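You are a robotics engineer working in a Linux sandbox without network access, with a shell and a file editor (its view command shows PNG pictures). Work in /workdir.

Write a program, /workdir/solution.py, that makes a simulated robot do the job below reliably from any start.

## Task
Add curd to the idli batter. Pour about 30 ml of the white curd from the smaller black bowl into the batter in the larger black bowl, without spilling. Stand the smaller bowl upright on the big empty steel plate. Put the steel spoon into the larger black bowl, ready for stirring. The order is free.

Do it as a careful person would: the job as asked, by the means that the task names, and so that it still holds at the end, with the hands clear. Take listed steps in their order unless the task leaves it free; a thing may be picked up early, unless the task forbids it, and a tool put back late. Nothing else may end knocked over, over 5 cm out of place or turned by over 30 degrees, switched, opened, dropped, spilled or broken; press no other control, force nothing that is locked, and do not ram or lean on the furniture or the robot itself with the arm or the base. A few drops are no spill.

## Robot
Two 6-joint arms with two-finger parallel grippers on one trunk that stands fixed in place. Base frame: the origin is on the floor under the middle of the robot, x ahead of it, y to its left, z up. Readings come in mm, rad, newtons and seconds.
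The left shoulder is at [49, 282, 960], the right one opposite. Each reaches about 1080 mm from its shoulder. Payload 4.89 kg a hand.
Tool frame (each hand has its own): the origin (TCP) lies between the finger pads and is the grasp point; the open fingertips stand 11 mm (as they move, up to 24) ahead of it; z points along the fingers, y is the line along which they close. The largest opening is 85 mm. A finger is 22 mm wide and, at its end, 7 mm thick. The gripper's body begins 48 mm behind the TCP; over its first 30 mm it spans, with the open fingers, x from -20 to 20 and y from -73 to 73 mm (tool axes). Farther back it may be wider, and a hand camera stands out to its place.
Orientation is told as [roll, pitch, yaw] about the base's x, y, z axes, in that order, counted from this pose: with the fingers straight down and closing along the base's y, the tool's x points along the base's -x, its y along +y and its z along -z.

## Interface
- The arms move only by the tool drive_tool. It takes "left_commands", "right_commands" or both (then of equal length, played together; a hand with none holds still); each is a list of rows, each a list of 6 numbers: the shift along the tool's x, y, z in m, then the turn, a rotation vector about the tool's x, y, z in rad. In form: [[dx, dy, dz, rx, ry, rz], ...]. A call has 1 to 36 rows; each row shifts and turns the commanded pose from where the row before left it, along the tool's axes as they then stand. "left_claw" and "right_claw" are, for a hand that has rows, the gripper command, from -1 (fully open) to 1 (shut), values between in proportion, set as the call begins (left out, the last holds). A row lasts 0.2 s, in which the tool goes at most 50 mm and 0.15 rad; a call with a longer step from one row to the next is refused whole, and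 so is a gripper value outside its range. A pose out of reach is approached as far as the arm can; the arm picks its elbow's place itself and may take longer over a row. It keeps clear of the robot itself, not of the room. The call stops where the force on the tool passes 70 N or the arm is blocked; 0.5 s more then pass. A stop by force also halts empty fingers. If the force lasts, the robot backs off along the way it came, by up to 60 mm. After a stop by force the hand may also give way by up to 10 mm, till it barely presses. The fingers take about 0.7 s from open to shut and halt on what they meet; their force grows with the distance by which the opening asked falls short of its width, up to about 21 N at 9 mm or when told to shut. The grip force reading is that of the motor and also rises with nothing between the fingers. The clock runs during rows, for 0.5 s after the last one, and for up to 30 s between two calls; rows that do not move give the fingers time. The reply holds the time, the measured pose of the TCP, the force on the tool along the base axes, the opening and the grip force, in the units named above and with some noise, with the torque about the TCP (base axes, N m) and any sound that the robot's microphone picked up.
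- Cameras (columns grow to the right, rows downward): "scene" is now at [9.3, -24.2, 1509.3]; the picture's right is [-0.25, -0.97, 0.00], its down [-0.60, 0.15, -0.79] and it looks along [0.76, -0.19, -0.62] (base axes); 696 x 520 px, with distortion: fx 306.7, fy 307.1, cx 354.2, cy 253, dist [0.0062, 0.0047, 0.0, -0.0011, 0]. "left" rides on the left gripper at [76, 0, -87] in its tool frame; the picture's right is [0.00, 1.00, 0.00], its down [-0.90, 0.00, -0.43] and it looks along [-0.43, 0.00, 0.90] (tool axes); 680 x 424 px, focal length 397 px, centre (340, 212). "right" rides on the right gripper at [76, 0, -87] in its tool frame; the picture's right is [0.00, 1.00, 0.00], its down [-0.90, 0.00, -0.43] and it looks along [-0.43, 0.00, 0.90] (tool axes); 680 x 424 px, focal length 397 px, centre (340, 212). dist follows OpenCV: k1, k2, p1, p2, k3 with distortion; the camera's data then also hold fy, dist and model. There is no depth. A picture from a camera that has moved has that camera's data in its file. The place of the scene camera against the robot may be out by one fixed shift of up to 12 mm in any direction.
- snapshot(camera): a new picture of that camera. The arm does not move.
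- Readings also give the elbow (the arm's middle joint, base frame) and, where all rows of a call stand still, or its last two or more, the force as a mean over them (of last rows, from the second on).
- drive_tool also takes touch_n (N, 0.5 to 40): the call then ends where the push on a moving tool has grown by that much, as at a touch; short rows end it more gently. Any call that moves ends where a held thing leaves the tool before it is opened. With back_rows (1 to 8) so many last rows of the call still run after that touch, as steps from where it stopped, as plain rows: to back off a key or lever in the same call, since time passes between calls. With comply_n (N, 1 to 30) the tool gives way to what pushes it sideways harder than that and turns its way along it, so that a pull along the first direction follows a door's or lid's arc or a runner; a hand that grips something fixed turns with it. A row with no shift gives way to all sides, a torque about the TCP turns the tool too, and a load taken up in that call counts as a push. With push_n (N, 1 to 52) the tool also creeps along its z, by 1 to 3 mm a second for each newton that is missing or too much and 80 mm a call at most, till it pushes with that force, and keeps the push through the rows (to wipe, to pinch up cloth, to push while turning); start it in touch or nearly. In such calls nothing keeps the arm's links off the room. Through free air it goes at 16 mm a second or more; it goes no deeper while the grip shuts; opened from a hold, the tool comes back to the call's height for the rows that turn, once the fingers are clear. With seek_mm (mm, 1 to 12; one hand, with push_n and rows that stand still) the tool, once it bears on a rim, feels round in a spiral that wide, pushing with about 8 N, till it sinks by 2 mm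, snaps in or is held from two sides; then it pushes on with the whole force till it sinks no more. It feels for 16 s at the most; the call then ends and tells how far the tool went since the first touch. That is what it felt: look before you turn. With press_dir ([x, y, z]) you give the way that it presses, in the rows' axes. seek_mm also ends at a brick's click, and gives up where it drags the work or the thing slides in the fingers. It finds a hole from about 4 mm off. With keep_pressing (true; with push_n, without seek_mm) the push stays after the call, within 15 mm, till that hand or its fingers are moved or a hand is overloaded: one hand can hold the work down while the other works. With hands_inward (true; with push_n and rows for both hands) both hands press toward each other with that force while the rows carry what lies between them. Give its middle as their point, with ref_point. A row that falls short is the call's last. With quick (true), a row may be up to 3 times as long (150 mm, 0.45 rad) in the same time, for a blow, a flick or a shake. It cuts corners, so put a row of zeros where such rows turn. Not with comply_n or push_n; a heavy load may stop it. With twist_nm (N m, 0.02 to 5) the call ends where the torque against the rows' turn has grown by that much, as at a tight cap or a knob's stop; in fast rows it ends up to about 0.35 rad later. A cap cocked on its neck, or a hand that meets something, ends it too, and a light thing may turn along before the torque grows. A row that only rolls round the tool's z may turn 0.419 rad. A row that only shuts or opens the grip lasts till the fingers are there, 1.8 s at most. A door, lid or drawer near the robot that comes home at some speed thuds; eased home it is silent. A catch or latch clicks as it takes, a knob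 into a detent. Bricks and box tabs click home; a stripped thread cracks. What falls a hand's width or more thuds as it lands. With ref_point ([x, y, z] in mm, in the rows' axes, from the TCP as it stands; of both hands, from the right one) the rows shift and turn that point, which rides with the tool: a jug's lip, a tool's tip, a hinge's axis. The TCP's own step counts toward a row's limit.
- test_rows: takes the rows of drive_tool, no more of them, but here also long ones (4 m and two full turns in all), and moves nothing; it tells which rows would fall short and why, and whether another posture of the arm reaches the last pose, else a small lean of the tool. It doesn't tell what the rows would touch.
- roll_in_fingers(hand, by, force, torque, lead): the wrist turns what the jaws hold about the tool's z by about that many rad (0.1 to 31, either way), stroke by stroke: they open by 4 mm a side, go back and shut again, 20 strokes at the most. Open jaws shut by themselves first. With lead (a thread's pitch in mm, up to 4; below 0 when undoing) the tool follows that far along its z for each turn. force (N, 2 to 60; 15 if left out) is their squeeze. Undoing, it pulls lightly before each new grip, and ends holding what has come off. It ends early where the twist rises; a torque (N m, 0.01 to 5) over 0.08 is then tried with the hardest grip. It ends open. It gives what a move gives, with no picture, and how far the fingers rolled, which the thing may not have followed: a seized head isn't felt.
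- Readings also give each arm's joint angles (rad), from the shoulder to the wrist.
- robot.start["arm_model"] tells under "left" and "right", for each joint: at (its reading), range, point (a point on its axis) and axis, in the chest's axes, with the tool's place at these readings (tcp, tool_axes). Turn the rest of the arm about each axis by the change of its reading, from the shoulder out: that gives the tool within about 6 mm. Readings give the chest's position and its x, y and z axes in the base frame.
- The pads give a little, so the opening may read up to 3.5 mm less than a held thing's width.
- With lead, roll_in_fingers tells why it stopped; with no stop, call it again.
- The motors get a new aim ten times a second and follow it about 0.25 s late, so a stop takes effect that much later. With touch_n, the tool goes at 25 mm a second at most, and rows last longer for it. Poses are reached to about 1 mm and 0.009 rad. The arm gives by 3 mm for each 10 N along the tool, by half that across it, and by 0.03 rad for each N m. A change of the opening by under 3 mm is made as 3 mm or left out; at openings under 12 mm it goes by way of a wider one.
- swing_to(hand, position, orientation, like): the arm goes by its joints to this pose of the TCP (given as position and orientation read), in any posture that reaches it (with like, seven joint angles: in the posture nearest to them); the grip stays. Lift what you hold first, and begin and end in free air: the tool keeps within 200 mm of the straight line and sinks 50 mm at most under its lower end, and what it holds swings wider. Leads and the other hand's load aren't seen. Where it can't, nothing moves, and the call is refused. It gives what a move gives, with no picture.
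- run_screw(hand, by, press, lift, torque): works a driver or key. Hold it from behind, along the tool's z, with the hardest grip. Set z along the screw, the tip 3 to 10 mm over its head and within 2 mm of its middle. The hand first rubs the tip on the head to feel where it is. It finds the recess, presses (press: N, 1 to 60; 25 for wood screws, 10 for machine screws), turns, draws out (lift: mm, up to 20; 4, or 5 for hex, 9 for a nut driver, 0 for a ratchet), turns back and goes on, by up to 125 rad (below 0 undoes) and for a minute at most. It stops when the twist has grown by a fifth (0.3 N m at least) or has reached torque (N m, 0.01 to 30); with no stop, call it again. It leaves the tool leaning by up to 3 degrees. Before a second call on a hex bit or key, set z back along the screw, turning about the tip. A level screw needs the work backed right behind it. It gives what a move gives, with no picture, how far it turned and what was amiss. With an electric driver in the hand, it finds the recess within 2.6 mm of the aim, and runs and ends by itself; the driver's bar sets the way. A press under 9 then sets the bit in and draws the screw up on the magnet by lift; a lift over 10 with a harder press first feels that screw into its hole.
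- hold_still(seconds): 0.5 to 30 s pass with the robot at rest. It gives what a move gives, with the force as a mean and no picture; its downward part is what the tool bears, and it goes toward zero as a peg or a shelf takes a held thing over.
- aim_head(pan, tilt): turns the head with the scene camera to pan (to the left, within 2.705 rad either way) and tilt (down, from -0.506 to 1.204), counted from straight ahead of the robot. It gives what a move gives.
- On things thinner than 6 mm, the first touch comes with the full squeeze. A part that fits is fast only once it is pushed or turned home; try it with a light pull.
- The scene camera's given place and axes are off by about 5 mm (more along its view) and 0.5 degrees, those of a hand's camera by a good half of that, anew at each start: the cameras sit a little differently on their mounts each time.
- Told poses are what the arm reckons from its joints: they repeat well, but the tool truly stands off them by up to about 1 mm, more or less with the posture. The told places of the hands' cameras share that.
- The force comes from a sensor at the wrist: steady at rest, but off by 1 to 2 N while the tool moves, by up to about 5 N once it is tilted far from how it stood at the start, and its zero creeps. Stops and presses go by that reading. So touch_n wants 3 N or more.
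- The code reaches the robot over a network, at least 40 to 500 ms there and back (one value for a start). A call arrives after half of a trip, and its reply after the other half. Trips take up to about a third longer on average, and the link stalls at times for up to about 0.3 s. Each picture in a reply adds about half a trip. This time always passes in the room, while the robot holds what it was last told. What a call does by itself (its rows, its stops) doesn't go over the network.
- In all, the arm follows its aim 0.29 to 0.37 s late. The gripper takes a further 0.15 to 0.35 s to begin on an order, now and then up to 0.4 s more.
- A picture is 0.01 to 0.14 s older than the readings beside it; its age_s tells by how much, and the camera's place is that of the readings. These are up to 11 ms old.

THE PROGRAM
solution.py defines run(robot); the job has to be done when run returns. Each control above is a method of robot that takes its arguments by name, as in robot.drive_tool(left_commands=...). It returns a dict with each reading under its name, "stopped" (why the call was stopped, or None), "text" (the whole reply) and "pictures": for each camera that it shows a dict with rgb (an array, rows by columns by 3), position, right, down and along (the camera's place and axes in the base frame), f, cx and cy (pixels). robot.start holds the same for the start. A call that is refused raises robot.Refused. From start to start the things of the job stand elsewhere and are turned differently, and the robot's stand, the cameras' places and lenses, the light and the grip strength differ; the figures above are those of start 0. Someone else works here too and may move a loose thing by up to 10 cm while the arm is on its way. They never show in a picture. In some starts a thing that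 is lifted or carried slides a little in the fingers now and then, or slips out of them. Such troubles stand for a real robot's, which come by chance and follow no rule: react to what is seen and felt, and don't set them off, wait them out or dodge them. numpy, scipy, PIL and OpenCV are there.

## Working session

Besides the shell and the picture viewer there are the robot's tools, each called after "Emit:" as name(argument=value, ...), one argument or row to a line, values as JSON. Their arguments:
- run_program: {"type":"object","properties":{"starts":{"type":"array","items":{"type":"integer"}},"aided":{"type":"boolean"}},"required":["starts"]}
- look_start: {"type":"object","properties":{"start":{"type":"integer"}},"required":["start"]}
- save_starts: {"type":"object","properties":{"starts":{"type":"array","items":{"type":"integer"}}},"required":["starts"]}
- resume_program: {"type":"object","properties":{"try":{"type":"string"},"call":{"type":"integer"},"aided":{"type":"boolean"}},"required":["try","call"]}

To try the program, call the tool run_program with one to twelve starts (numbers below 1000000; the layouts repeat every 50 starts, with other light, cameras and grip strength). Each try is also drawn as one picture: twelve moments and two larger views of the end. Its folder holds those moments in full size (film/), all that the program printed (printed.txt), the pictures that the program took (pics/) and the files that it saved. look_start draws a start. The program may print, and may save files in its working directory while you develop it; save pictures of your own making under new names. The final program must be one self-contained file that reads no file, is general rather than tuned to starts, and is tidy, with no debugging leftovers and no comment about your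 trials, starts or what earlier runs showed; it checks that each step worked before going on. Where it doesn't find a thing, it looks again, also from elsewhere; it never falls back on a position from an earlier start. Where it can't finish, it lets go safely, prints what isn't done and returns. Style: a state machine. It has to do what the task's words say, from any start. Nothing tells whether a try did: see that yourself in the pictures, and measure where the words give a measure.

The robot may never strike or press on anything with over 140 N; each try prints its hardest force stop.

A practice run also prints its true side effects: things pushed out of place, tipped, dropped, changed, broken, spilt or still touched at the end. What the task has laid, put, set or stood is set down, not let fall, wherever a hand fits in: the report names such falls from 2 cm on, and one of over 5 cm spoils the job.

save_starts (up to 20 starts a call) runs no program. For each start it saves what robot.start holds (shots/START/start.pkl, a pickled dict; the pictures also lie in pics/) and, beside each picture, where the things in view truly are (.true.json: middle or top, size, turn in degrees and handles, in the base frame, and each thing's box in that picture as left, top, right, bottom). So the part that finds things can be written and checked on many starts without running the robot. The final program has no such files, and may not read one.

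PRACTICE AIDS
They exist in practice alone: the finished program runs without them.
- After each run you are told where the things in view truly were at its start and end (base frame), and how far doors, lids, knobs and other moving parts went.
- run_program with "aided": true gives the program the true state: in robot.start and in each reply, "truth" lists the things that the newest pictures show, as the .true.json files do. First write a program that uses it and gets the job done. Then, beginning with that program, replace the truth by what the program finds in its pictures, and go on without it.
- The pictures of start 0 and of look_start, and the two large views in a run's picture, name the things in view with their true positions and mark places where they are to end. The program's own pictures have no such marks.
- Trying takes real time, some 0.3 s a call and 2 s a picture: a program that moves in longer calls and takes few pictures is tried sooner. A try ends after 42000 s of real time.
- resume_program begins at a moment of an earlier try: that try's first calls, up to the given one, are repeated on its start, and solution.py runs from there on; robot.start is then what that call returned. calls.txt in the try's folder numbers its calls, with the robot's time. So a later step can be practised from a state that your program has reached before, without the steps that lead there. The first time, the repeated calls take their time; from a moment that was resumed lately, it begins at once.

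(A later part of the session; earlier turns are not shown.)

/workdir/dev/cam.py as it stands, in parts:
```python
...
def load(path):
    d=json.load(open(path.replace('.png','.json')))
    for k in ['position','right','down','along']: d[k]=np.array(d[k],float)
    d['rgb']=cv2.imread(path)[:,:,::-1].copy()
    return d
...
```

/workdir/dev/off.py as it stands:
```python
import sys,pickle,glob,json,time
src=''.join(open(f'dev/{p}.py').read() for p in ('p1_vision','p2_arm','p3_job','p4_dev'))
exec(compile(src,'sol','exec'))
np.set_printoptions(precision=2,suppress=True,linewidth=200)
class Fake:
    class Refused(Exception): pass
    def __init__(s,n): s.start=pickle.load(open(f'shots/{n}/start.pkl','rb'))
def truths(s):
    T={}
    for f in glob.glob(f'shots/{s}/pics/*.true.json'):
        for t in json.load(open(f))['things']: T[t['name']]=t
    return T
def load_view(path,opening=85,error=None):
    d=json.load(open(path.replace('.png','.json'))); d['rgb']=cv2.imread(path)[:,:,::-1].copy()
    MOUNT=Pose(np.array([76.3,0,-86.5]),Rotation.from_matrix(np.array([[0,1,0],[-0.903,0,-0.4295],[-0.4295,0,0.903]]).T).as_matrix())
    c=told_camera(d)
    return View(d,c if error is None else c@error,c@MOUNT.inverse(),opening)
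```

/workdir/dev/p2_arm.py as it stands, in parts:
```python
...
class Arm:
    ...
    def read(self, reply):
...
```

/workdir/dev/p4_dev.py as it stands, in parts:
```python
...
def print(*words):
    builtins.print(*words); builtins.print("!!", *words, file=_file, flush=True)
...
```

```bash
cd /workdir; sed -n 331,600p dev/p3_job.py
```

```text
        self.pinch, self.held = (side, hand), self.arm.tool.inverse() @ self.small.pose
        self.homes = [self.small.pose]
        if self.plate is not None:
            self.homes.append(upright(self.on_board(self.plate), self.small.yaw))
        self.arm.move([self.arm.tool.shifted(UP * 10)], step=5)
        self.watch_bowl()
        self.check_depth()
        return self.aim if POUR in self.open_tasks else self.stand_bowl

    def watch_bowl(self):
        """Takes a picture and follows how the small bowl sits in the fingers; returns the picture
        with that bowl masked out."""
        self.check_hold()
        view = self.eye.look()
        level = None if self.tilt else self.small.level
        if self.tilt:
            rim = PLAN * SMALL.rim + UP * SMALL.rim_height
            wet = np.linalg.norm(rim - lip_of(pouring_corner(*self.pinch)), axis=1) < 24
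            view.hide((view.tool @ self.held)(rim[wet]), 18)
        counts = [edge_count(view, Bowl(SMALL, view.tool @ self.held.shifted(UP * slide), level)) for slide in range(12)]
        if max(counts) > 1.3 * counts[0] + 6:
            self.held = self.held.shifted(UP * np.argmax(counts))
        if level:
            def slid(x):
                spin, tips = turn(x[3:]), UP * (TIP - 6)
                return Bowl(SMALL, view.tool @ Pose(tips - spin @ tips + x[:3], spin) @ self.held, level)
            seen = fit_bowl(view, slid, (2, 0.5, 2, 0.015, 0.04, 0.005), (10, 6, 3, 2, 2))
            if seen.rim_found >= 20 and seen.level_found >= 15:
                self.held = view.tool.inverse() @ seen.pose
        log("held", int(counts[0]), int(max(counts)), "depth", self.depth(), turn_vector(self.held.R @ wall_pinch(*self.pinch, 0).R) / DEG)
        view.hide((view.tool @ self.held)(SMALL.body()), 8)
        return view

    def depth(self):
        """How far the fingertips reach down the small bowl's wall."""
        return TIP + WALL / 2 - self.held(lip_of(self.pinch[0] * np.pi / 2))[2]

    def check_depth(self):
        if self.depth() < LEAST_DEPTH:
            self.slippery = True
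            raise Trouble("the small bowl has slid toward the fingertips")

    # ---- pouring

    def pouring_tool(self, tilt):
        return tilted_bowl(self.large.pose.p, pouring_corner(*self.pinch), self.way, tilt) @ self.held.inverse()

    def present_tilt(self):
        return np.arccos((self.arm.tool @ self.held).R[2, 2].clip(-1, 1))

    def tilt_to(self, tilt, angle):
        now = self.present_tilt()
        tilts = np.linspace(now, tilt, 2 + int(abs(tilt - now) / (5 * DEG)))[1:]
        self.arm.move([self.pouring_tool(one) for one in tilts], step=12, angle=angle)

    def level_bowl(self):
        """Turns the small bowl upright over the large one and lets its lip drip off."""
        if self.present_tilt() > 15 * DEG:
            self.tilt_to(0.0, 0.08)
            self.arm.wait(2)

    def aim(self):
        """Brings the small bowl over the large one."""
        corner = pouring_corner(*self.pinch)
        cost, self.way = self.best_way(self.held, corner, bearing((self.arm.tool @ self.held).R @ heading(corner)))
        log("way", self.way / DEG, cost)
        if cost == np.inf:
            raise Trouble("the pour is out of reach with this grip")
        self.carry(tilted_bowl(self.large.pose.p, corner, self.way, 0.0).shifted(UP * GAUGE_LIFT))
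        seen = confirm_bowl(self.watch_bowl(), self.large)
        self.check_depth()
        if seen is None:
            return self.seek_batter
        self.large = replace(seen, pose=upright(self.on_board(seen.pose.p), seen.yaw))
        return self.pour

    def seek_batter(self):
        """Finds the large bowl anew, with the small one in the hand."""
        print("The large bowl is not where it was.")
        here = self.arm.tool @ self.held
        for shift in ((0, 0, 90), (-70, 0, 90), (0, -70, 90)):
            legs = self.arm.route(here.shifted(np.array(shift)) @ self.held.inverse(), 0, self.held)
            if legs:
                self.arm.move(*legs, step=25)
                seen = find_bowl(self.watch_bowl(), LARGE, self.large.pose.p, 150)
                if seen:
                    self.large = replace(seen, pose=upright(self.on_board(seen.pose.p), seen.yaw))
                    return self.aim
        return self.put_back

    def pour(self):
        """Tilts the small bowl in one smooth move to where it keeps all its curd but the amount wanted."""
        self.arm.move([self.pouring_tool(0.0)], step=15)
        self.tilt = max(self.tilt, DRY_TILT)
        self.tilt_to(DRY_TILT, 0.06)
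        view = self.watch_bowl()
        self.check_depth()
        if confirm_bowl(view, self.large) is None:
            self.level_bowl()
            return self.seek_batter
        self.tilt = tilt_that_keeps(self.curd - AMOUNT)
        self.tilt_to(self.tilt, max(0.015, (self.tilt - DRY_TILT) / 33))
        for _ in range(2):
            self.arm.wait(2)
            seen = confirm_bowl(self.watch_bowl(), replace(self.large, level=self.first_level + 3))
            log(f"[{self.arm.time:.1f}] POUR tilt", self.tilt / DEG, "gauge", seen and LARGE.millilitres(self.first_level, seen.level), truth(self.eye))
        self.level_bowl()
        return self.check_pour

    def check_pour(self):
        self.arm.move([self.pouring_tool(0.0).shifted(UP * GAUGE_LIFT)], step=15)
        seen = confirm_bowl(self.watch_bowl(), replace(self.large, level=self.first_level + 3))
        log("GAUGE", seen and LARGE.millilitres(self.first_level, seen.level))
        self.close(POUR)
        self.check_depth()
        return self.stand_bowl if STAND in self.open_tasks else self.put_back

    # ---- standing the small bowl on the plate

    def best_stand(self, place):
        """The small bowl's pose at a place, turned as suits the arm."""
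        now = bearing((self.arm.tool @ self.held).R[:, 0])
        cost, yaw = min((self.arm.strain([upright(place + UP * height, yaw) @ self.held.inverse() for height in (170, 0)])
                         + 0.2 * abs(yaw - now), yaw) for yaw in now + np.arange(-150, 151, 30) * DEG)
        if cost == np.inf:
            raise Trouble("the plate is out of reach with this grip")
        return upright(place, yaw)

    def stand_bowl(self):
        stand = self.best_stand(self.on_board(self.plate))
        self.carry(stand.shifted(UP * CARRY))
        if find_plate(self.watch_bowl(), stand.p, 20, least_seen=0.2) is None:
            self.carry(stand.shifted(UP * 170))
            self.plate = find_plate(self.watch_bowl(), stand.p, 130)
            if self.plate is None:
                raise Trouble("the plate is not where it was")
            if apart(self.plate, stand.p) > 20:
                return self.stand_bowl
        self.set_down(stand)
        return self.check_bowl

    def check_bowl(self):
        """Checks from above, and if need be from another side, that the small bowl stands on the plate."""
        for yaw in (0.8, -0.8):
            view = self.eye.look_at(self.small.pose.p + UP * 20, 330, yaw)
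            bowl = view and confirm_bowl(view, self.small, 4.0)
            plate = find_plate(view, self.small.pose.p, 130) if view else None
            if bowl and plate is not None and apart(plate, bowl.pose.p) < 55:
                self.close(STAND)
                return self.next_task
        self.plate = None
        raise Trouble("the small bowl is not seen standing on the plate")

    # ---- the spoon

    def find_spoon(self):
        self.large = self.locate_bowl(LARGE, self.large, 0.6)
        if self.large is None:
            return self.give_up
        log("TOP VIEW ml", LARGE.millilitres(self.first_level, self.large.level), survey(self))
        places = [NEAR_BOARD, FAR_BOARD] if self.spoon is None else [self.spoon.p, NEAR_BOARD]
        self.spoon = self.search(lambda view, around: find_spoon(view, around, 260), places)
        return self.grip_spoon if self.spoon else self.give_up

    def best_rest(self, held, now):
        """The cost and bearing of the easiest place on the large bowl's rim for the handle, which points to the bearing now."""
        costs = []
        for way in self.large.yaw + np.arange(0, 360, 45) * DEG:
            tool = spoon_in_bowl(self.large, way) @ held.inverse()
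            tools = [tool.shifted(UP * 70), tool]
            low_camera = max(0.0, self.eye.board + 80 - tool(CAMERA_BOX)[:, 2].min()) / 30
            costs.append((self.arm.strain(tools) + self.leftward(tools, HANDLE_GAP) + low_camera + 0.1 * abs(wrap(way - now)), way))
        return min(costs)

    def plan_handle_pinch(self, place):
        plans = []
        for hand in (1, -1):
            pinch = handle_pinch(hand, place)
            tool = self.spoon @ pinch
            cost = self.arm.strain([tool.shifted(UP * 110), tool]) + self.leftward([tool], HANDLE_GAP)
            plans.append((cost + self.best_rest(pinch.inverse(), bearing(-self.spoon.R[:, 0]))[0], hand))
        log("spoon plans", np.array(plans).ravel())
        if min(plans)[0] == np.inf:
            raise Trouble("no grip on the spoon is within reach")
        return handle_pinch(min(plans)[1], place)

    def grip_spoon(self):
        pinch = self.plan_handle_pinch(HANDLE_PLACES[(self.visits["grip_spoon"] - 1) // 2 % len(HANDLE_PLACES)])
        above = Pose(self.spoon.p + UP * 115, self.spoon.R @ pinch.R)
        self.arm.travel(above, self.eye.board + CLEAR_HAND, opening=85)
        seen = find_spoon(self.eye.look(), self.spoon.p, 110)
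        if seen is None:
            raise Trouble("the spoon is not where it was")
        moved = apart(seen.p, self.spoon.p) > 20 or seen.R[:, 0] @ self.spoon.R[:, 0] < 0.95
        self.spoon = seen
        if moved:
            return self.grip_spoon
        tool = self.spoon @ pinch
        self.arm.move([tool.shifted(UP * 75)], opening=HANDLE_GAP)
        if self.arm.feel(tool.shifted(UP * 12), 5) and self.arm.tool.p[2] > tool.p[2] + 15:
            raise Trouble("the fingers met something on their way to the spoon")
        self.spoon = confirm_spoon(self.eye.look(), self.spoon, 0.35)
        if self.spoon is None:
            raise Trouble("the spoon is not under the fingers")
        tool = self.spoon @ pinch
        self.arm.move([tool.shifted(UP * 9)])
        touched = self.arm.feel(tool.shifted(-UP * 5), 1.0)
        log("touch", touched, self.arm.tool.p - tool.p, self.arm.force)
        if not touched or self.arm.tool.p[2] > tool.p[2] + 2.5:
            raise Trouble("the fingertips did not come down on the board beside the handle")
        self.arm.grip(0)
        log("shut", self.arm.tool.p - tool.p, self.arm.force, self.arm.opening)
        if not 7 < self.arm.opening < 13:
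            self.arm.grip(HANDLE_GAP)
            raise Trouble("the fingers did not get the spoon's handle")
        self.held, self.homes = pinch.inverse(), [self.spoon]
        self.arm.move([self.arm.tool.shifted(UP * 12)], step=6)
        self.check_hold()
        return self.lay_spoon

    def lay_spoon(self):
        cost, self.way = self.best_rest(self.held, bearing(-(self.arm.tool @ self.held).R[:, 0]))
        log("rest", self.way / DEG, cost)
        if cost == np.inf:
            raise Trouble("the large bowl is out of reach with this grip")
        rest = spoon_in_bowl(self.large, self.way)
        self.carry(rest.shifted(UP * 62))
        tool = rest @ self.held.inverse()
        self.arm.feel(tool, 4)
        self.check_hold()
        view = self.eye.look()
        log("laid", self.arm.force, self.arm.tool.p - tool.p, self.arm.opening, truth(self.eye, "steel spoon"))
        view.hide((view.tool @ self.held)(list(itertools.product((-68, 68), (-15, 15), (0, 8)))), 3)
        if self.arm.tool.p[2] > tool.p[2] + 12 or confirm_bowl(view, self.large, least_found=8) is None:
            return self.seek_batter_with_spoon
        self.let_go(self.spoon.p)
        return self.check_spoon

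    def seek_batter_with_spoon(self):
        print("The large bowl is not where it was.")
        self.rise(CLEAR_HAND + 40)
        self.large = self.locate_bowl(LARGE, self.large, 0.6)
        return self.lay_spoon if self.large else self.give_up

    def check_spoon(self):
        """Checks from above, and if need be from another side, that the handle stands out of the large bowl."""
        self.rise(CLEAR_HAND + 30)
        for yaw in (0.6, -0.6):
            view = self.eye.look_at(self.large.pose.p + heading(self.way) * 45 + UP * 55, 230, yaw)
            if view and confirm_bowl(view, self.large) and handle_shows(view, self.large, self.way):
                self.close(LAY)
                return self.next_task
        raise Trouble("the spoon is not seen in the large bowl")


def run(robot):
    Job(robot).run()
```

```bash
cd /workdir; cat dev/mont.py; ls runs/018_start4; ls runs/018_start4/pics | head -60 | tr '\n' ' '; for s in 4 5 7 8 9 10; do echo; grep -E "POUR|GAUGE|TOP|^curd" runs/018_start$s/log.txt; done
```

```text
import sys,glob
from PIL import Image, ImageDraw
def mont(files,out,cols=2,scale=1.0,crop=None):
    ims=[Image.open(f).convert('RGB') for f in files]
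    if crop: ims=[i.crop(crop) for i in ims]
    w=int(max(i.width for i in ims)*scale); h=int(max(i.height for i in ims)*scale)
    W=Image.new('RGB',(w*cols,h*((len(ims)+cols-1)//cols)))
    for k,i in enumerate(ims):
        i=i.resize((int(i.width*scale),int(i.height*scale)),Image.LANCZOS)
        ImageDraw.Draw(i).text((3,3),'/'.join(files[k].split('/')[-3:]).replace('/pics',''),fill=(0,255,0))
        W.paste(i,(w*(k%cols),h*(k//cols)))
    W.save(out)
if __name__=='__main__':
    mont(sys.argv[3:],'m.png',int(sys.argv[1]),float(sys.argv[2]))
calls.txt
film
film.png
log.txt
pics
printed.txt
solution.py
000_left.json 000_left.png 000_right.json 000_right.png 000_scene.json 000_scene.png 004_left.json 004_left.png 006_left.json 006_left.png 009_left.json 009_left.png 011_left.json 011_left.png 014_left.json 014_left.png 016_left.json 016_left.png 020_left.json 020_left.png 024_left.json 024_left.png 026_left.json 026_left.png 030_left.json 030_left.png 034_left.json 034_left.png 037_left.json 037_left.png 042_left.json 042_left.png 045_left.json 045_left.png 054_left.json 054_left.png 057_left.json 057_left.png 059_left.json 059_left.png 062_left.json 062_left.png 066_left.json 066_left.png 070_left.json 070_left.png 072_left.json 072_left.png 075_left.json 075_left.png 078_left.json 078_left.png 087_left.json 087_left.png 093_left.json 093_left.png 096_left.json 096_left.png 
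curd 95.04
[57.9] POUR tilt 54.78 gauge 9.54 ([723.0, 289.0, 968.0], 54)
[61.0] POUR tilt 54.78 gauge 17.22 ([723.0, 289.0, 968.0], 54)
GAUGE 17.73
TOP VIEW ml 14.75 
TOP VIEW ml 14.74 

curd 94.09
curd 94.09
[94.1] POUR tilt 55.24 gauge 10.53 ([729.0, 210.0, 964.0], 52)
[96.9] POUR tilt 55.24 gauge 10.39 ([729.0, 209.0, 964.0], 52)
GAUGE 7.73
TOP VIEW ml 4.37 

curd 93.27
[55.2] POUR tilt 55.63 gauge 50.57 ([724.0, 204.0, 965.0], 54)
[58.1] POUR tilt 55.63 gauge 50.76 ([724.0, 204.0, 965.0], 54)
GAUGE 45.76
TOP VIEW ml 43.12 

curd 93.33
curd 93.33
curd 93.33
[127.0] POUR tilt 55.6 gauge -8.55 ([670.0, 234.0, 966.0], 51)
[129.8] POUR tilt 55.6 gauge -8.48 ([670.0, 234.0, 966.0], 51)
GAUGE -10.86
TOP VIEW ml -12.3 
TOP VIEW ml -12.26 

curd 73.42
[60.7] POUR tilt 70.6 gauge 17.62 ([787.0, 283.0, 971.0], 70)
[64.0] POUR tilt 70.6 gauge 16.7 ([787.0, 283.0, 971.0], 70)
GAUGE 16.74
TOP VIEW ml 10.49 

curd 90.32
curd 90.32
[89.3] POUR tilt 57.31 gauge 32.21 ([680.0, 199.0, 967.0], 57)
[92.6] POUR tilt 57.31 gauge 29.29 ([680.0, 199.0, 967.0], 57)
GAUGE 31.77
TOP VIEW ml 30.73 
TOP VIEW ml 30.83 
```

```bash
cd /workdir; p(){ echo runs/018_start$1/pics/$2_left.png; }; python3 dev/mont.py 3 0.85 $(p 4 037) $(p 4 057) $(p 4 096) $(p 7 037) $(p 7 057) $(p 7 084) $(p 9 038) $(p 9 058) $(p 9 084) 2>&1 | tail -1; ls runs/018_start7/pics runs/018_start9/pics | grep png | tr '\n' ' '
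```

```text
000_left.png 000_right.png 000_scene.png 004_left.png 006_left.png 009_left.png 011_left.png 014_left.png 016_left.png 020_left.png 024_left.png 026_left.png 030_left.png 034_left.png 037_left.png 042_left.png 045_left.png 054_left.png 057_left.png 059_left.png 062_left.png 066_left.png 075_left.png 082_left.png 084_left.png 000_left.png 000_right.png 000_scene.png 004_left.png 006_left.png 009_left.png 011_left.png 014_left.png 016_left.png 020_left.png 024_left.png 027_left.png 031_left.png 035_left.png 038_left.png 043_left.png 046_left.png 055_left.png 058_left.png 060_left.png 063_left.png 067_left.png 076_left.png 082_left.png 084_left.png 
```

View /workdir/m.png

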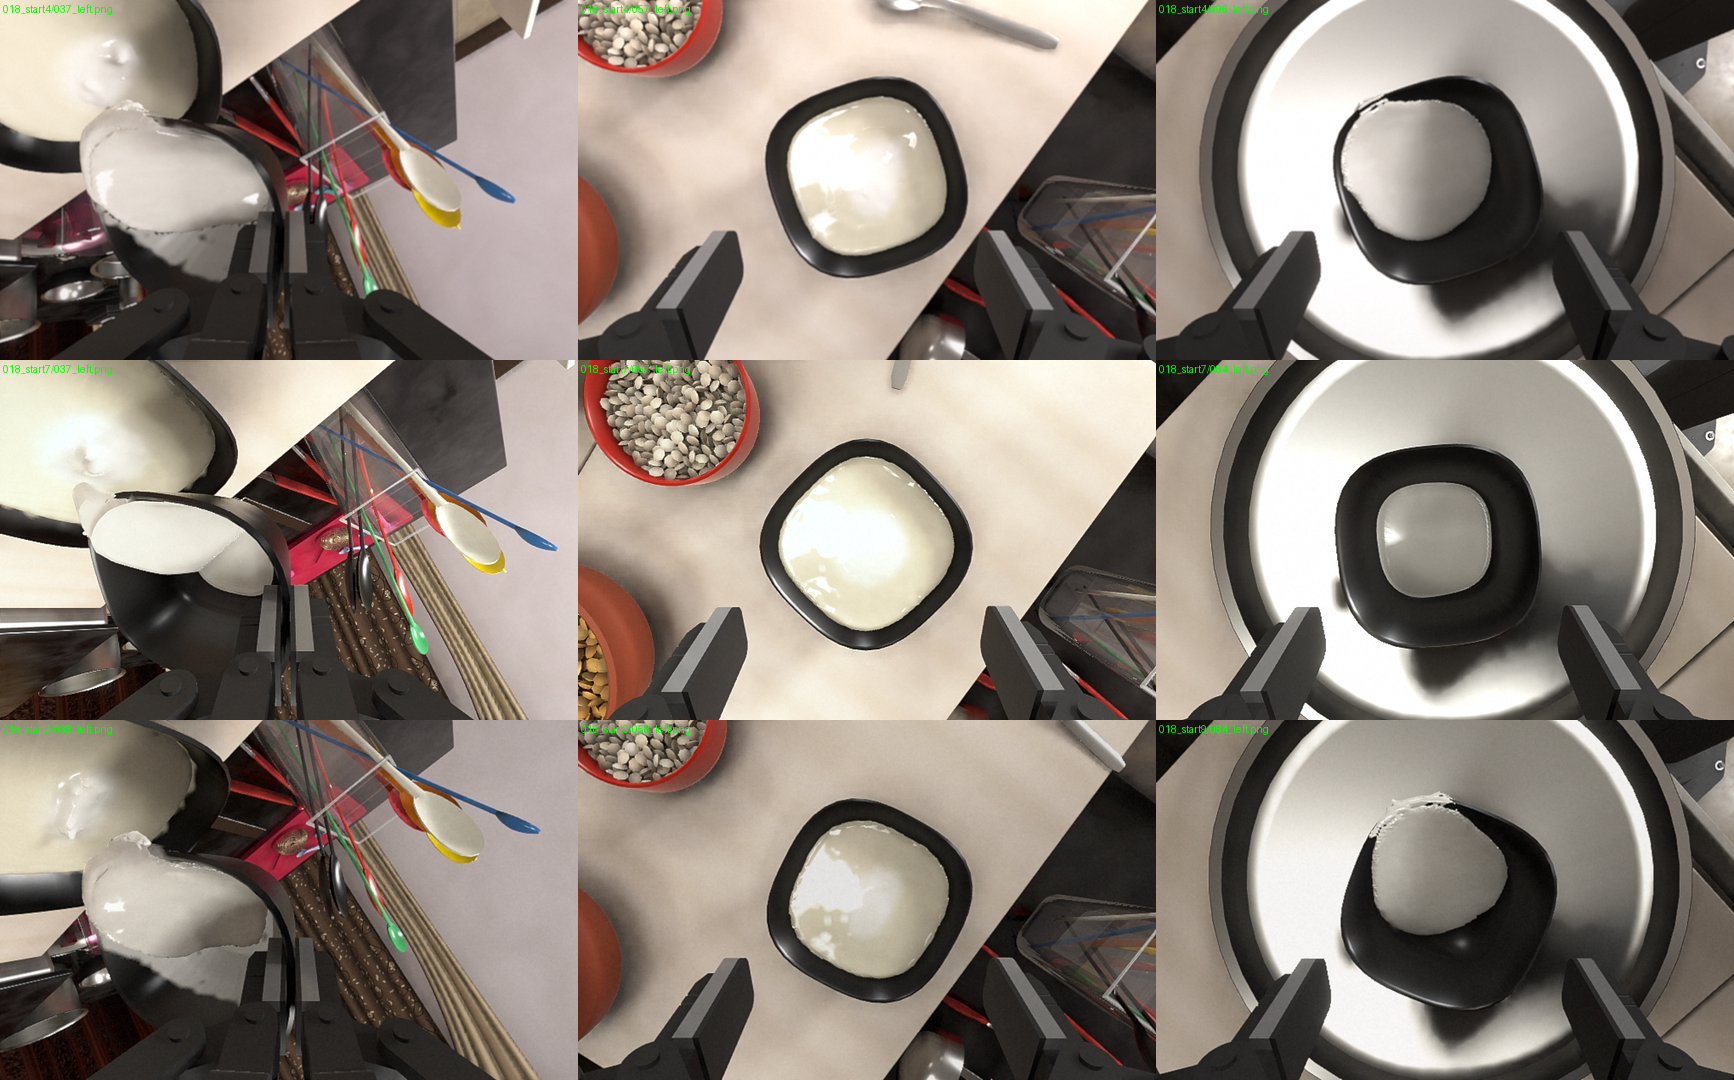

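```bash
cd /workdir; p(){ echo runs/018_start$1/pics/$2_left.png; }; python3 dev/mont.py 3 0.85 $(p 5 062) $(p 5 081) $(p 5 107) $(p 8 079) $(p 8 100) $(p 8 142) $(p 10 055) $(p 10 074) $(p 10 112) 2>&1 | tail -1; cat dev/x_weigh.py | head -60
```

```text
import json
def run(robot):
    J=Job(robot); A=J.arm; E=J.eye
    def truth(name='small black bowl'):
        r=robot.snapshot(camera='left')
        t=next((t for t in r['truth'] if t['name']==name),None)
        return t and (t['centre'],t['yaw'],t['tilt'])
    def force(sec=1.0):
        r=robot.hold_still(seconds=sec); A.read(r); return r['left_mean force'][2]
    def weigh(G,n=5):
        # starts and ends open at G
        f=[force()]
        for k in range(n):
            A.grip(0); A.move([G.shifted(UP*5)]); f.append(force()); A.move([G]); A.grip(12); f.append(force())
        f=np.array(f); d=(f[:-2:2]+f[2::2])/2-f[1::2]
        print(f'[{A.time:.0f}] WEIGHT {d.mean()/9.81*1000:.1f} g', np.round(d/9.81*1000).tolist(), flush=True)
    global log
    quiet=lambda *a: None
    loud=log; log=quiet
    J.park(); J.find_batter(); J.find_curd()
    print('curd level',round(J.small.level,2),'batter',round(J.first_level,2))
    J.watch_bowl=lambda: E.look()
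    J.grip_bowl()
    G=J.small.pose@J.held.inverse(); held=J.held
    A.move([G]); A.grip(12); weigh(G)
    seq={0:(46,52,58),1:(50,56,62),2:(54,60,66)}[int(round(J.small.pose.p[0]))%3]
    for tilt in seq:
        A.grip(0); A.move([G.shifted(UP*10)],step=5)
        corner = pouring_corner(*J.pinch)
        cost, J.way = J.best_way(J.held, corner, bearing((A.tool @ J.held).R @ heading(corner)))
        J.carry(tilted_bowl(J.large.pose.p, corner, J.way, 0.0).shifted(UP * GAUGE_LIFT))
        print('over',truth(),np.round((A.tool@held)(UP*22)))
        A.move([J.pouring_tool(0.0)], step=15)
        J.tilt_to(30*DEG,0.06); J.tilt_to(tilt*DEG,0.015)
        A.wait(3)
        print(f'[{A.time:.0f}] tilt',tilt,truth(),np.round((A.tool@held)(UP*22)))
        J.tilt_to(0.0,0.08); A.wait(2)
        J.carry(J.small.pose.shifted(UP*15)); A.feel(G.shifted(-UP*1),1.5,3.5)
        A.grip(12); A.move([G]); weigh(G)
        A.grip(26); back=G.shifted(-G.R[:,2]*BACK_OFF); A.move([back],step=12)
        view=E.look_at(J.small.pose.p+UP*30,215,-1.4)
        view=E.look_at(J.large.pose.p+UP*30,215,1.2); b=fit_standing_bowl(view,J.large)
        print('batter',round(b.level,2),round(LARGE.millilitres(J.first_level,b.level),1),'ml',b.level_found)
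        if tilt!=seq[-1]:
            A.travel(back,E.board+CLEAR_HAND,opening=26); A.move([G],step=10)
```

View /workdir/m.png

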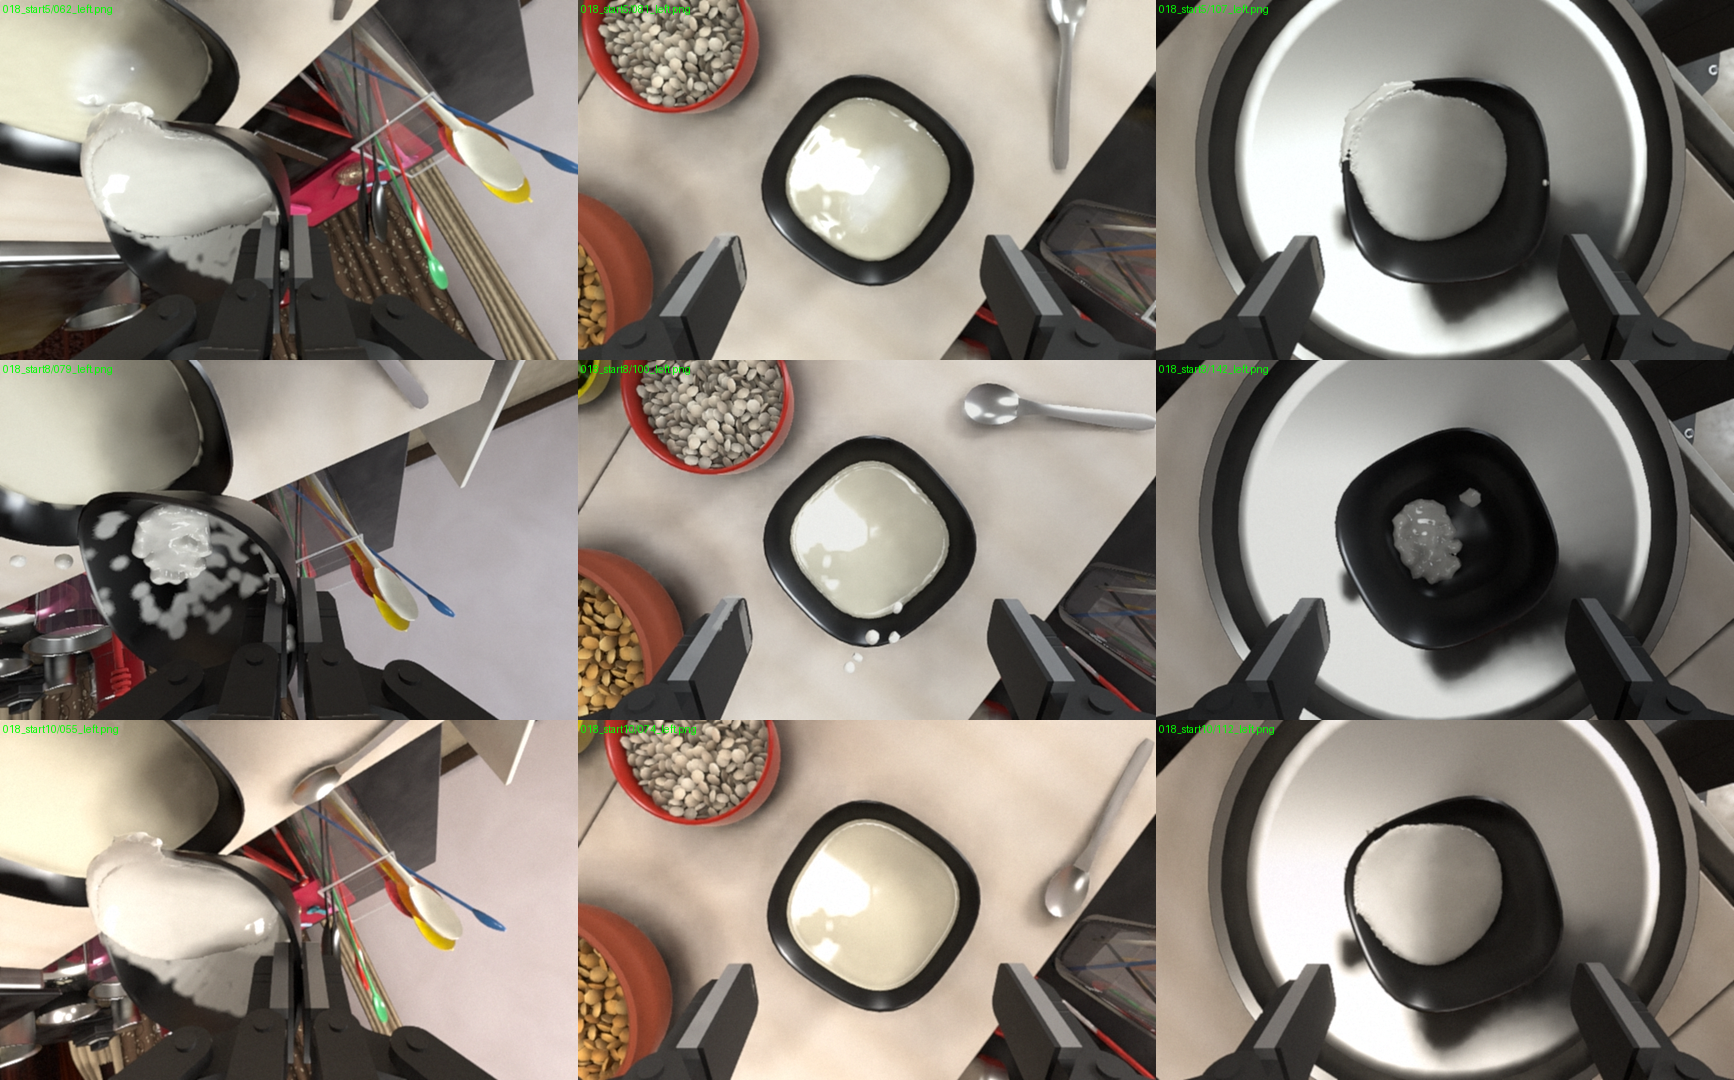

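```bash
cd /workdir; p(){ echo runs/018_start$1/pics/$2_left.png; }; python3 dev/mont.py 3 0.85 $(p 7 026) $(p 7 030) $(p 7 034) $(p 7 042) $(p 4 026) $(p 4 030) $(p 4 034) $(p 4 042) $(p 10 060) 2>&1 | tail -1; sed -n 20,48p runs/018_start7/calls.txt | cut -c1-200
```

```text
20 40.2 s drive_tool
21 40.3 s snapshot
22 42.1 s drive_tool
23 45.1 s drive_tool
24 45.3 s snapshot
25 52.6 s drive_tool
26 55.2 s hold_still
27 55.4 s snapshot
28 58.1 s hold_still
29 58.2 s snapshot
30 62.2 s drive_tool
31 64.8 s hold_still
32 66.4 s drive_tool
33 66.5 s snapshot
34 71.7 s drive_tool
35 71.9 s snapshot
36 73.5 s drive_tool
37 76.9 s drive_tool
38 79.5 s drive_tool
39 81.0 s drive_tool
40 83.0 s drive_tool
41 86.0 s drive_tool
42 86.2 s snapshot
43 90.0 s drive_tool
44 90.1 s snapshot
45 93.5 s drive_tool
46 93.6 s snapshot
47 100.3 s drive_tool
48 100.5 s snapshot
```

View /workdir/m.png

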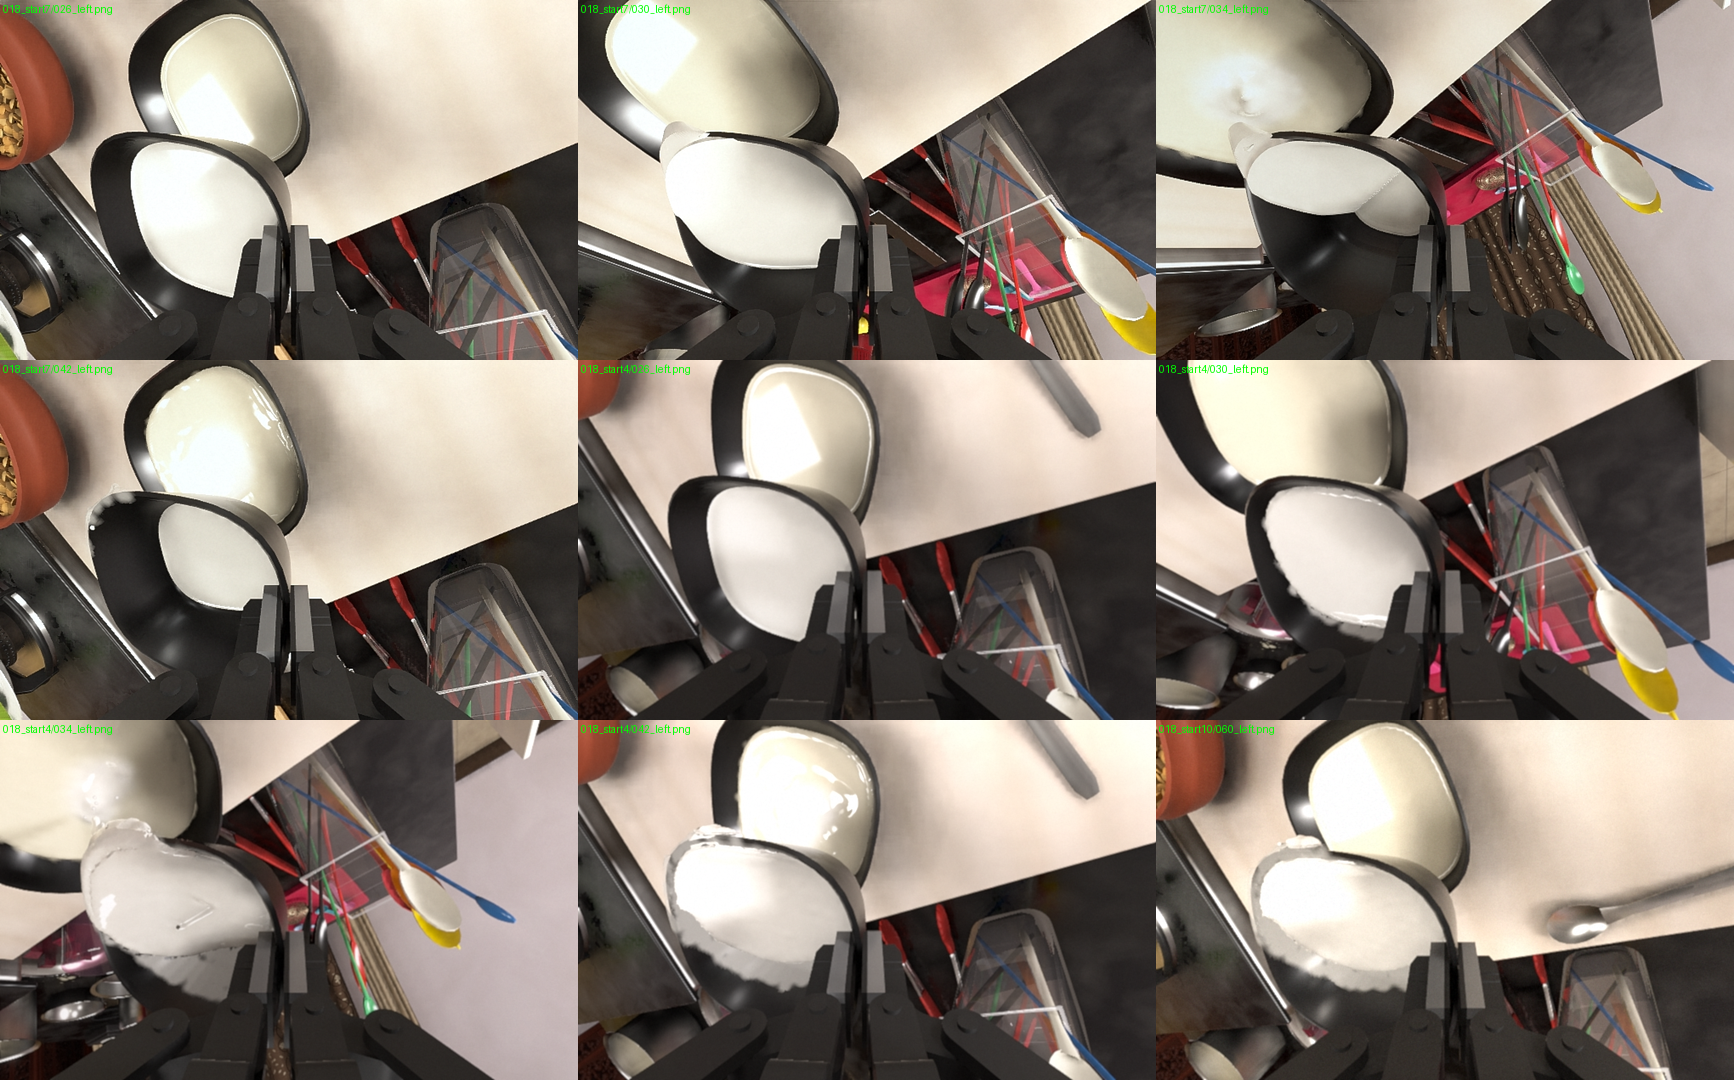

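```bash
cd /workdir; ls runs | tr '\n' ' '; cat > dev/t_list.py <<'E'
exec(open('dev/off.py').read())
import os
for r in sorted(glob.glob('runs/*')):
    out=[]
    for f in sorted(glob.glob(r+'/pics/*_left.json')):
        d=json.load(open(f))
        a=np.degrees(np.arccos(-d['along'][2]))
        if a>38: out.append(f"{os.path.basename(f)[:3]}:{a:.0f}")
    if out: print(r[5:], ' '.join(out))
E
python3 dev/t_list.py
```

```text
002_start0 003_start3 004_start10 005_start10 006_start10 007_start10 008_start10 010_start10 011_start10 012_start10 013_start1 013_start2 013_start3 013_start4 013_start5 013_start6 014_start1 014_start3 015_start1 015_start2 015_start6 016_start1 016_start2 016_start4 016_start7 017_start1 017_start2 017_start4 017_start5 018_start10 018_start4 018_start5 018_start7 018_start8 018_start9 002_start0 018:42
003_start3 010:65 012:66 020:43 022:43
004_start10 017:51 027:49 042:52 071:51 081:48 096:51
005_start10 030:40 034:42 037:45 041:45 044:45 048:45 051:45 055:45 058:45
006_start10 027:42 030:46 034:46 037:49 041:49 044:52 048:52 051:55 055:55
008_start10 020:54 024:53 026:58 030:58 032:63 036:63 038:67 042:67
010_start10 027:45 030:48 034:51 038:54 041:57 045:61 049:64 052:67 061:63 065:66 069:68 072:70 076:72 080:75 083:77 087:79 091:81 094:84 098:85 101:88 105:90 108:91 112:91 115:91 118:91 122:91 125:91 129:91 132:91 135:91 139:91 142:91 146:91 149:91 152:91 156:91 159:91 162:91 166:91 169:91 172:91 176:91 179:91 182:91 185:91 189:91 192:91 195:91
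013_start3 075:61 141:65 203:70
013_start4 075:61 142:65 205:70
015_start1 030:47 034:64 038:66 041:69 045:71 049:74 052:76 056:79
015_start2 031:47 035:66 038:68 042:70 046:73 049:75 053:78 057:80
015_start6 030:46 034:65 038:67 041:69 045:72 049:74 052:77 056:80
016_start4 025:62 027:62 030:62
017_start4 031:47 042:52 052:54 062:56 073:59 083:64 092:70 102:94 113:112
017_start5 030:46 041:52 051:54 061:56 071:59 081:65
018_start10 048:47 052:67 055:67
018_start4 030:46 034:65 037:65
018_start5 055:46 059:64 062:64 098:64
018_start7 030:46 034:66 037:66
018_start8 075:46 079:65 081:65 134:62
018_start9 031:46 035:78 038:78 076:65
```

```bash
cd /workdir; p(){ echo runs/$1/pics/$2_left.png; }; python3 dev/mont.py 4 0.62 $(p 005_start10 058) $(p 006_start10 055) $(p 008_start10 042) $(p 010_start10 052) $(p 013_start3 141) $(p 013_start4 142) $(p 015_start1 045) $(p 015_start2 046) $(p 015_start6 045) $(p 017_start4 083) $(p 017_start5 071) $(p 018_start9 035) 2>&1 | tail -1
```

```text
(no output)
```

View /workdir/m.png

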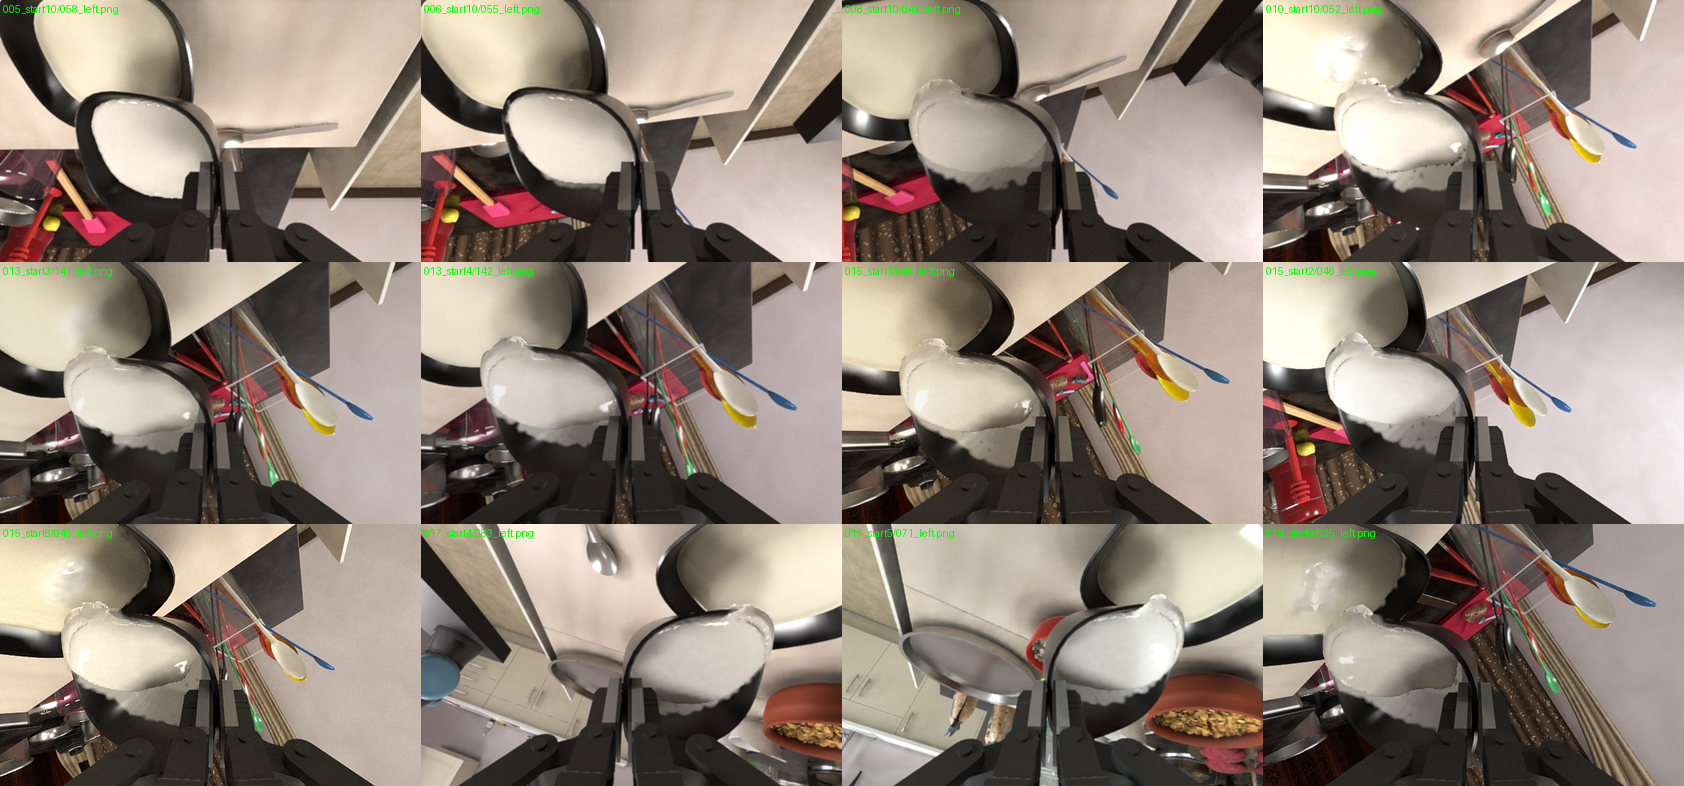

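```bash
cd /workdir; sed -n 1,60p runs/018_start8/log.txt | cut -c1-170; echo; sed -n 1,30p runs/018_start10/log.txt | cut -c1-170; ls runs/018_start8/pics | grep png | tr '\n' ' '
```

```text
[0] park
[0] next_task
[0] find_plate
plate 0.96 1.0
[8] next_task
[8] find_batter
learn large [694.16 198.7  869.53] level 33.01 102 120 0.9
learn large [693.45 196.66 868.8 ] level 33.2 115 120 0.93
[16] find_curd
learn small [863.24 272.79 868.76] level 29.46 54 91 0.99
learn small [863.19 273.68 867.8 ] level 29.6 104 120 0.97
curd 93.33
[24] grip_bowl
pinches [(0.8, 2, 1), (1.2, 2, -1), (1.8, 1, 1)]
confirm small [ 0.63  0.19 -0.56] 29.89 22 61 0.63 0.9
confirm small [0.21 0.1  0.18] 29.71 24 53 0.66 0.88
held 52 52 depth 15.28 [ 0.29  0.08 -0.1 ]
[36] aim
way -65.45 0.43
stopped: stopped in row 7 (left hand): the held thing left the tool; the comman
!! aim: the left hand did not get where it should (stopped in row 7 (left hand): the held thing left the tool; the commanded pose is now the measured one)
[38] recover
[38] next_task
[38] find_batter
learn large [693.61 197.39 867.79] level 33.2 116 120 0.92
[47] find_curd
curd 93.33
[56] grip_bowl
pinches [(1.3, 1, 1), (1.8, 2, 1), (2.0, 2, -1)]
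confirm small [ 0.68 -0.31 -1.21] None 74 0 0.69 0.99
confirm small [0.53 0.26 0.02] None 65 0 0.72 1.0
held 12 12 depth 18.76 [ 0.01 -0.07  0.28]
[67] aim
way -51.03 0.19
held 9 19 depth 11.76 [ 0.01 -0.07  0.28]
confirm large [ 0.21 -0.57 -0.96] 33.3 42 59 0.87 1.0
!! aim: the small bowl has slid toward the fingertips
[71] recover
[71] put_back
stopped: stopped in row 9 (left hand): the force on the tool changed by as much
set down True [-0.96 -0.27  4.92] [ 0.5 -0.2  1.1]
[83] next_task
[83] find_batter
learn large [693.62 197.07 867.79] level 33.2 116 120 0.94
[89] find_curd
learn small [827.3  237.91 867.76] level 25.64 116 42 0.96
curd 93.33
[95] grip_bowl
pinches [(1.2, 2, 1), (1.4, 1, 1), (2.0, 2, -1)]
confirm small [ 1.4   2.13 -2.48] 30.25 55 11 0.53 0.85
confirm small [-0.34 -0.7   1.13] 32.44 40 2 0.39 0.98
held 9 9 depth 24.15 [-0.11 -0.06  0.14]
[107] aim
way -58.0 0.3
held 9 9 depth 24.15 [-0.11 -0.06  0.14]
confirm large [ 0.25 -0.2  -1.09] 33.28 46 58 0.86 1.0
[112] pour
held 6 6 depth 24.15 [-0.11 -0.06  0.14]
confirm large [-0.28  0.09 -0.78] 33.35 31 51 0.9 0.89
held 5 9 depth 24.15 [-0.11 -0.06  0.14]

[0] park
[0] next_task
[0] find_plate
plate 0.97 1.0
[7] next_task
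[7] find_batter
learn large [699.3  163.19 869.57] level 33.05 110 114 0.91
learn large [696.94 159.69 868.44] level 33.28 115 120 0.97
[16] find_curd
learn small [835.76 233.35 868.46] level 28.98 115 101 0.95
learn small [834.88 233.41 869.06] level 28.96 96 120 0.93
curd 90.32
[25] grip_bowl
pinches [(0.4, 2, 1), (2.0, 2, -1), (2.5, 1, 1)]
confirm small [-0.42 -0.13 -0.66] 29.05 36 59 0.7 0.91
learn small [834.88 233.37 867.94] level 29.05 36 59 0.91
confirm small [ 0.01  0.15 -0.14] 28.95 29 44 0.6 1.0
held 13 13 depth 16.15 [0.68 0.93 0.02]
[39] aim
way -70.84 0.4
stopped: stopped in row 5 (left hand): the held thing left the tool; the comman
!! aim: the left hand did not get where it should (stopped in row 5 (left hand): the held thing left the tool; the commanded pose is now the measured one)
[41] recover
[41] next_task
[41] find_batter
learn large [696.08 159.57 867.94] level 33.25 116 120 0.97
[49] find_curd
learn small [818.08 235.86 867.94] level 27.2 95 109 0.94
curd 90.32
[55] grip_bowl
000_left.png 000_right.png 000_scene.png 004_left.png 006_left.png 009_left.png 011_left.png 014_left.png 017_left.png 020_left.png 024_left.png 028_left.png 031_left.png 033_left.png 036_left.png 039_left.png 043_left.png 046_left.png 056_left.png 059_left.png 062_left.png 065_left.png 069_left.png 072_left.png 075_left.png 079_left.png 081_left.png 086_left.png 089_left.png 097_left.png 100_left.png 102_left.png 105_left.png 108_left.png 118_left.png 120_left.png 122_left.png 126_left.png 134_left.png 140_left.png 142_left.png 
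```

```bash
cd /workdir; p(){ echo runs/$1/pics/$2_left.png; }; python3 dev/mont.py 3 0.8 $(p 018_start8 024) $(p 018_start8 028) $(p 018_start8 031) $(p 018_start8 033) $(p 018_start10 023) $(p 018_start10 030) 2>&1 | tail -1; ls runs/018_start10/pics | grep png | tr '\n' ' '; sed -n 14,26p runs/018_start8/calls.txt; cat runs/018_start8/printed.txt | head
```

```text
FileNotFoundError: [Errno 2] No such file or directory: 'runs/018_start10/pics/023_left.png'
000_left.png 000_right.png 000_scene.png 004_left.png 006_left.png 009_left.png 011_left.png 014_left.png 017_left.png 020_left.png 024_left.png 028_left.png 031_left.png 034_left.png 037_left.png 041_left.png 044_left.png 048_left.png 052_left.png 055_left.png 060_left.png 063_left.png 072_left.png 074_left.png 077_left.png 079_left.png 083_left.png 086_left.png 089_left.png 091_left.png 095_left.png 103_left.png 109_left.png 112_left.png 14 31.0 s drive_tool
15 33.1 s drive_tool
16 33.2 s snapshot
17 34.8 s drive_tool
18 36.2 s drive_tool
19 36.4 s snapshot
20 38.4 s drive_tool
21 46.7 s drive_tool
22 46.8 s snapshot
23 53.2 s drive_tool
24 53.3 s snapshot
25 55.6 s drive_tool
26 55.7 s snapshot
curd 93.33
aim: the left hand did not get where it should (stopped in row 7 (left hand): the held thing left the tool; the commanded pose is now the measured one)
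curd 93.33
aim: the small bowl has slid toward the fingertips
curd 93.33
[127.0] POUR tilt 55.6 gauge -8.55 ([670.0, 234.0, 966.0], 51)
[129.8] POUR tilt 55.6 gauge -8.48 ([670.0, 234.0, 966.0], 51)
GAUGE -10.86
TOP VIEW ml -12.3 
lay_spoon: the left hand did not get where it should (stopped in row 6 (left hand): the held thing left the tool; the commanded pose is now the measured one)
```

```bash
cd /workdir; p(){ echo runs/$1/pics/$2_left.png; }; python3 dev/mont.py 3 0.8 $(p 018_start8 020) $(p 018_start8 024) $(p 018_start8 028) $(p 018_start10 020) $(p 018_start10 024) $(p 018_start10 028) 2>&1 | tail -1
```

```text
(no output)
```

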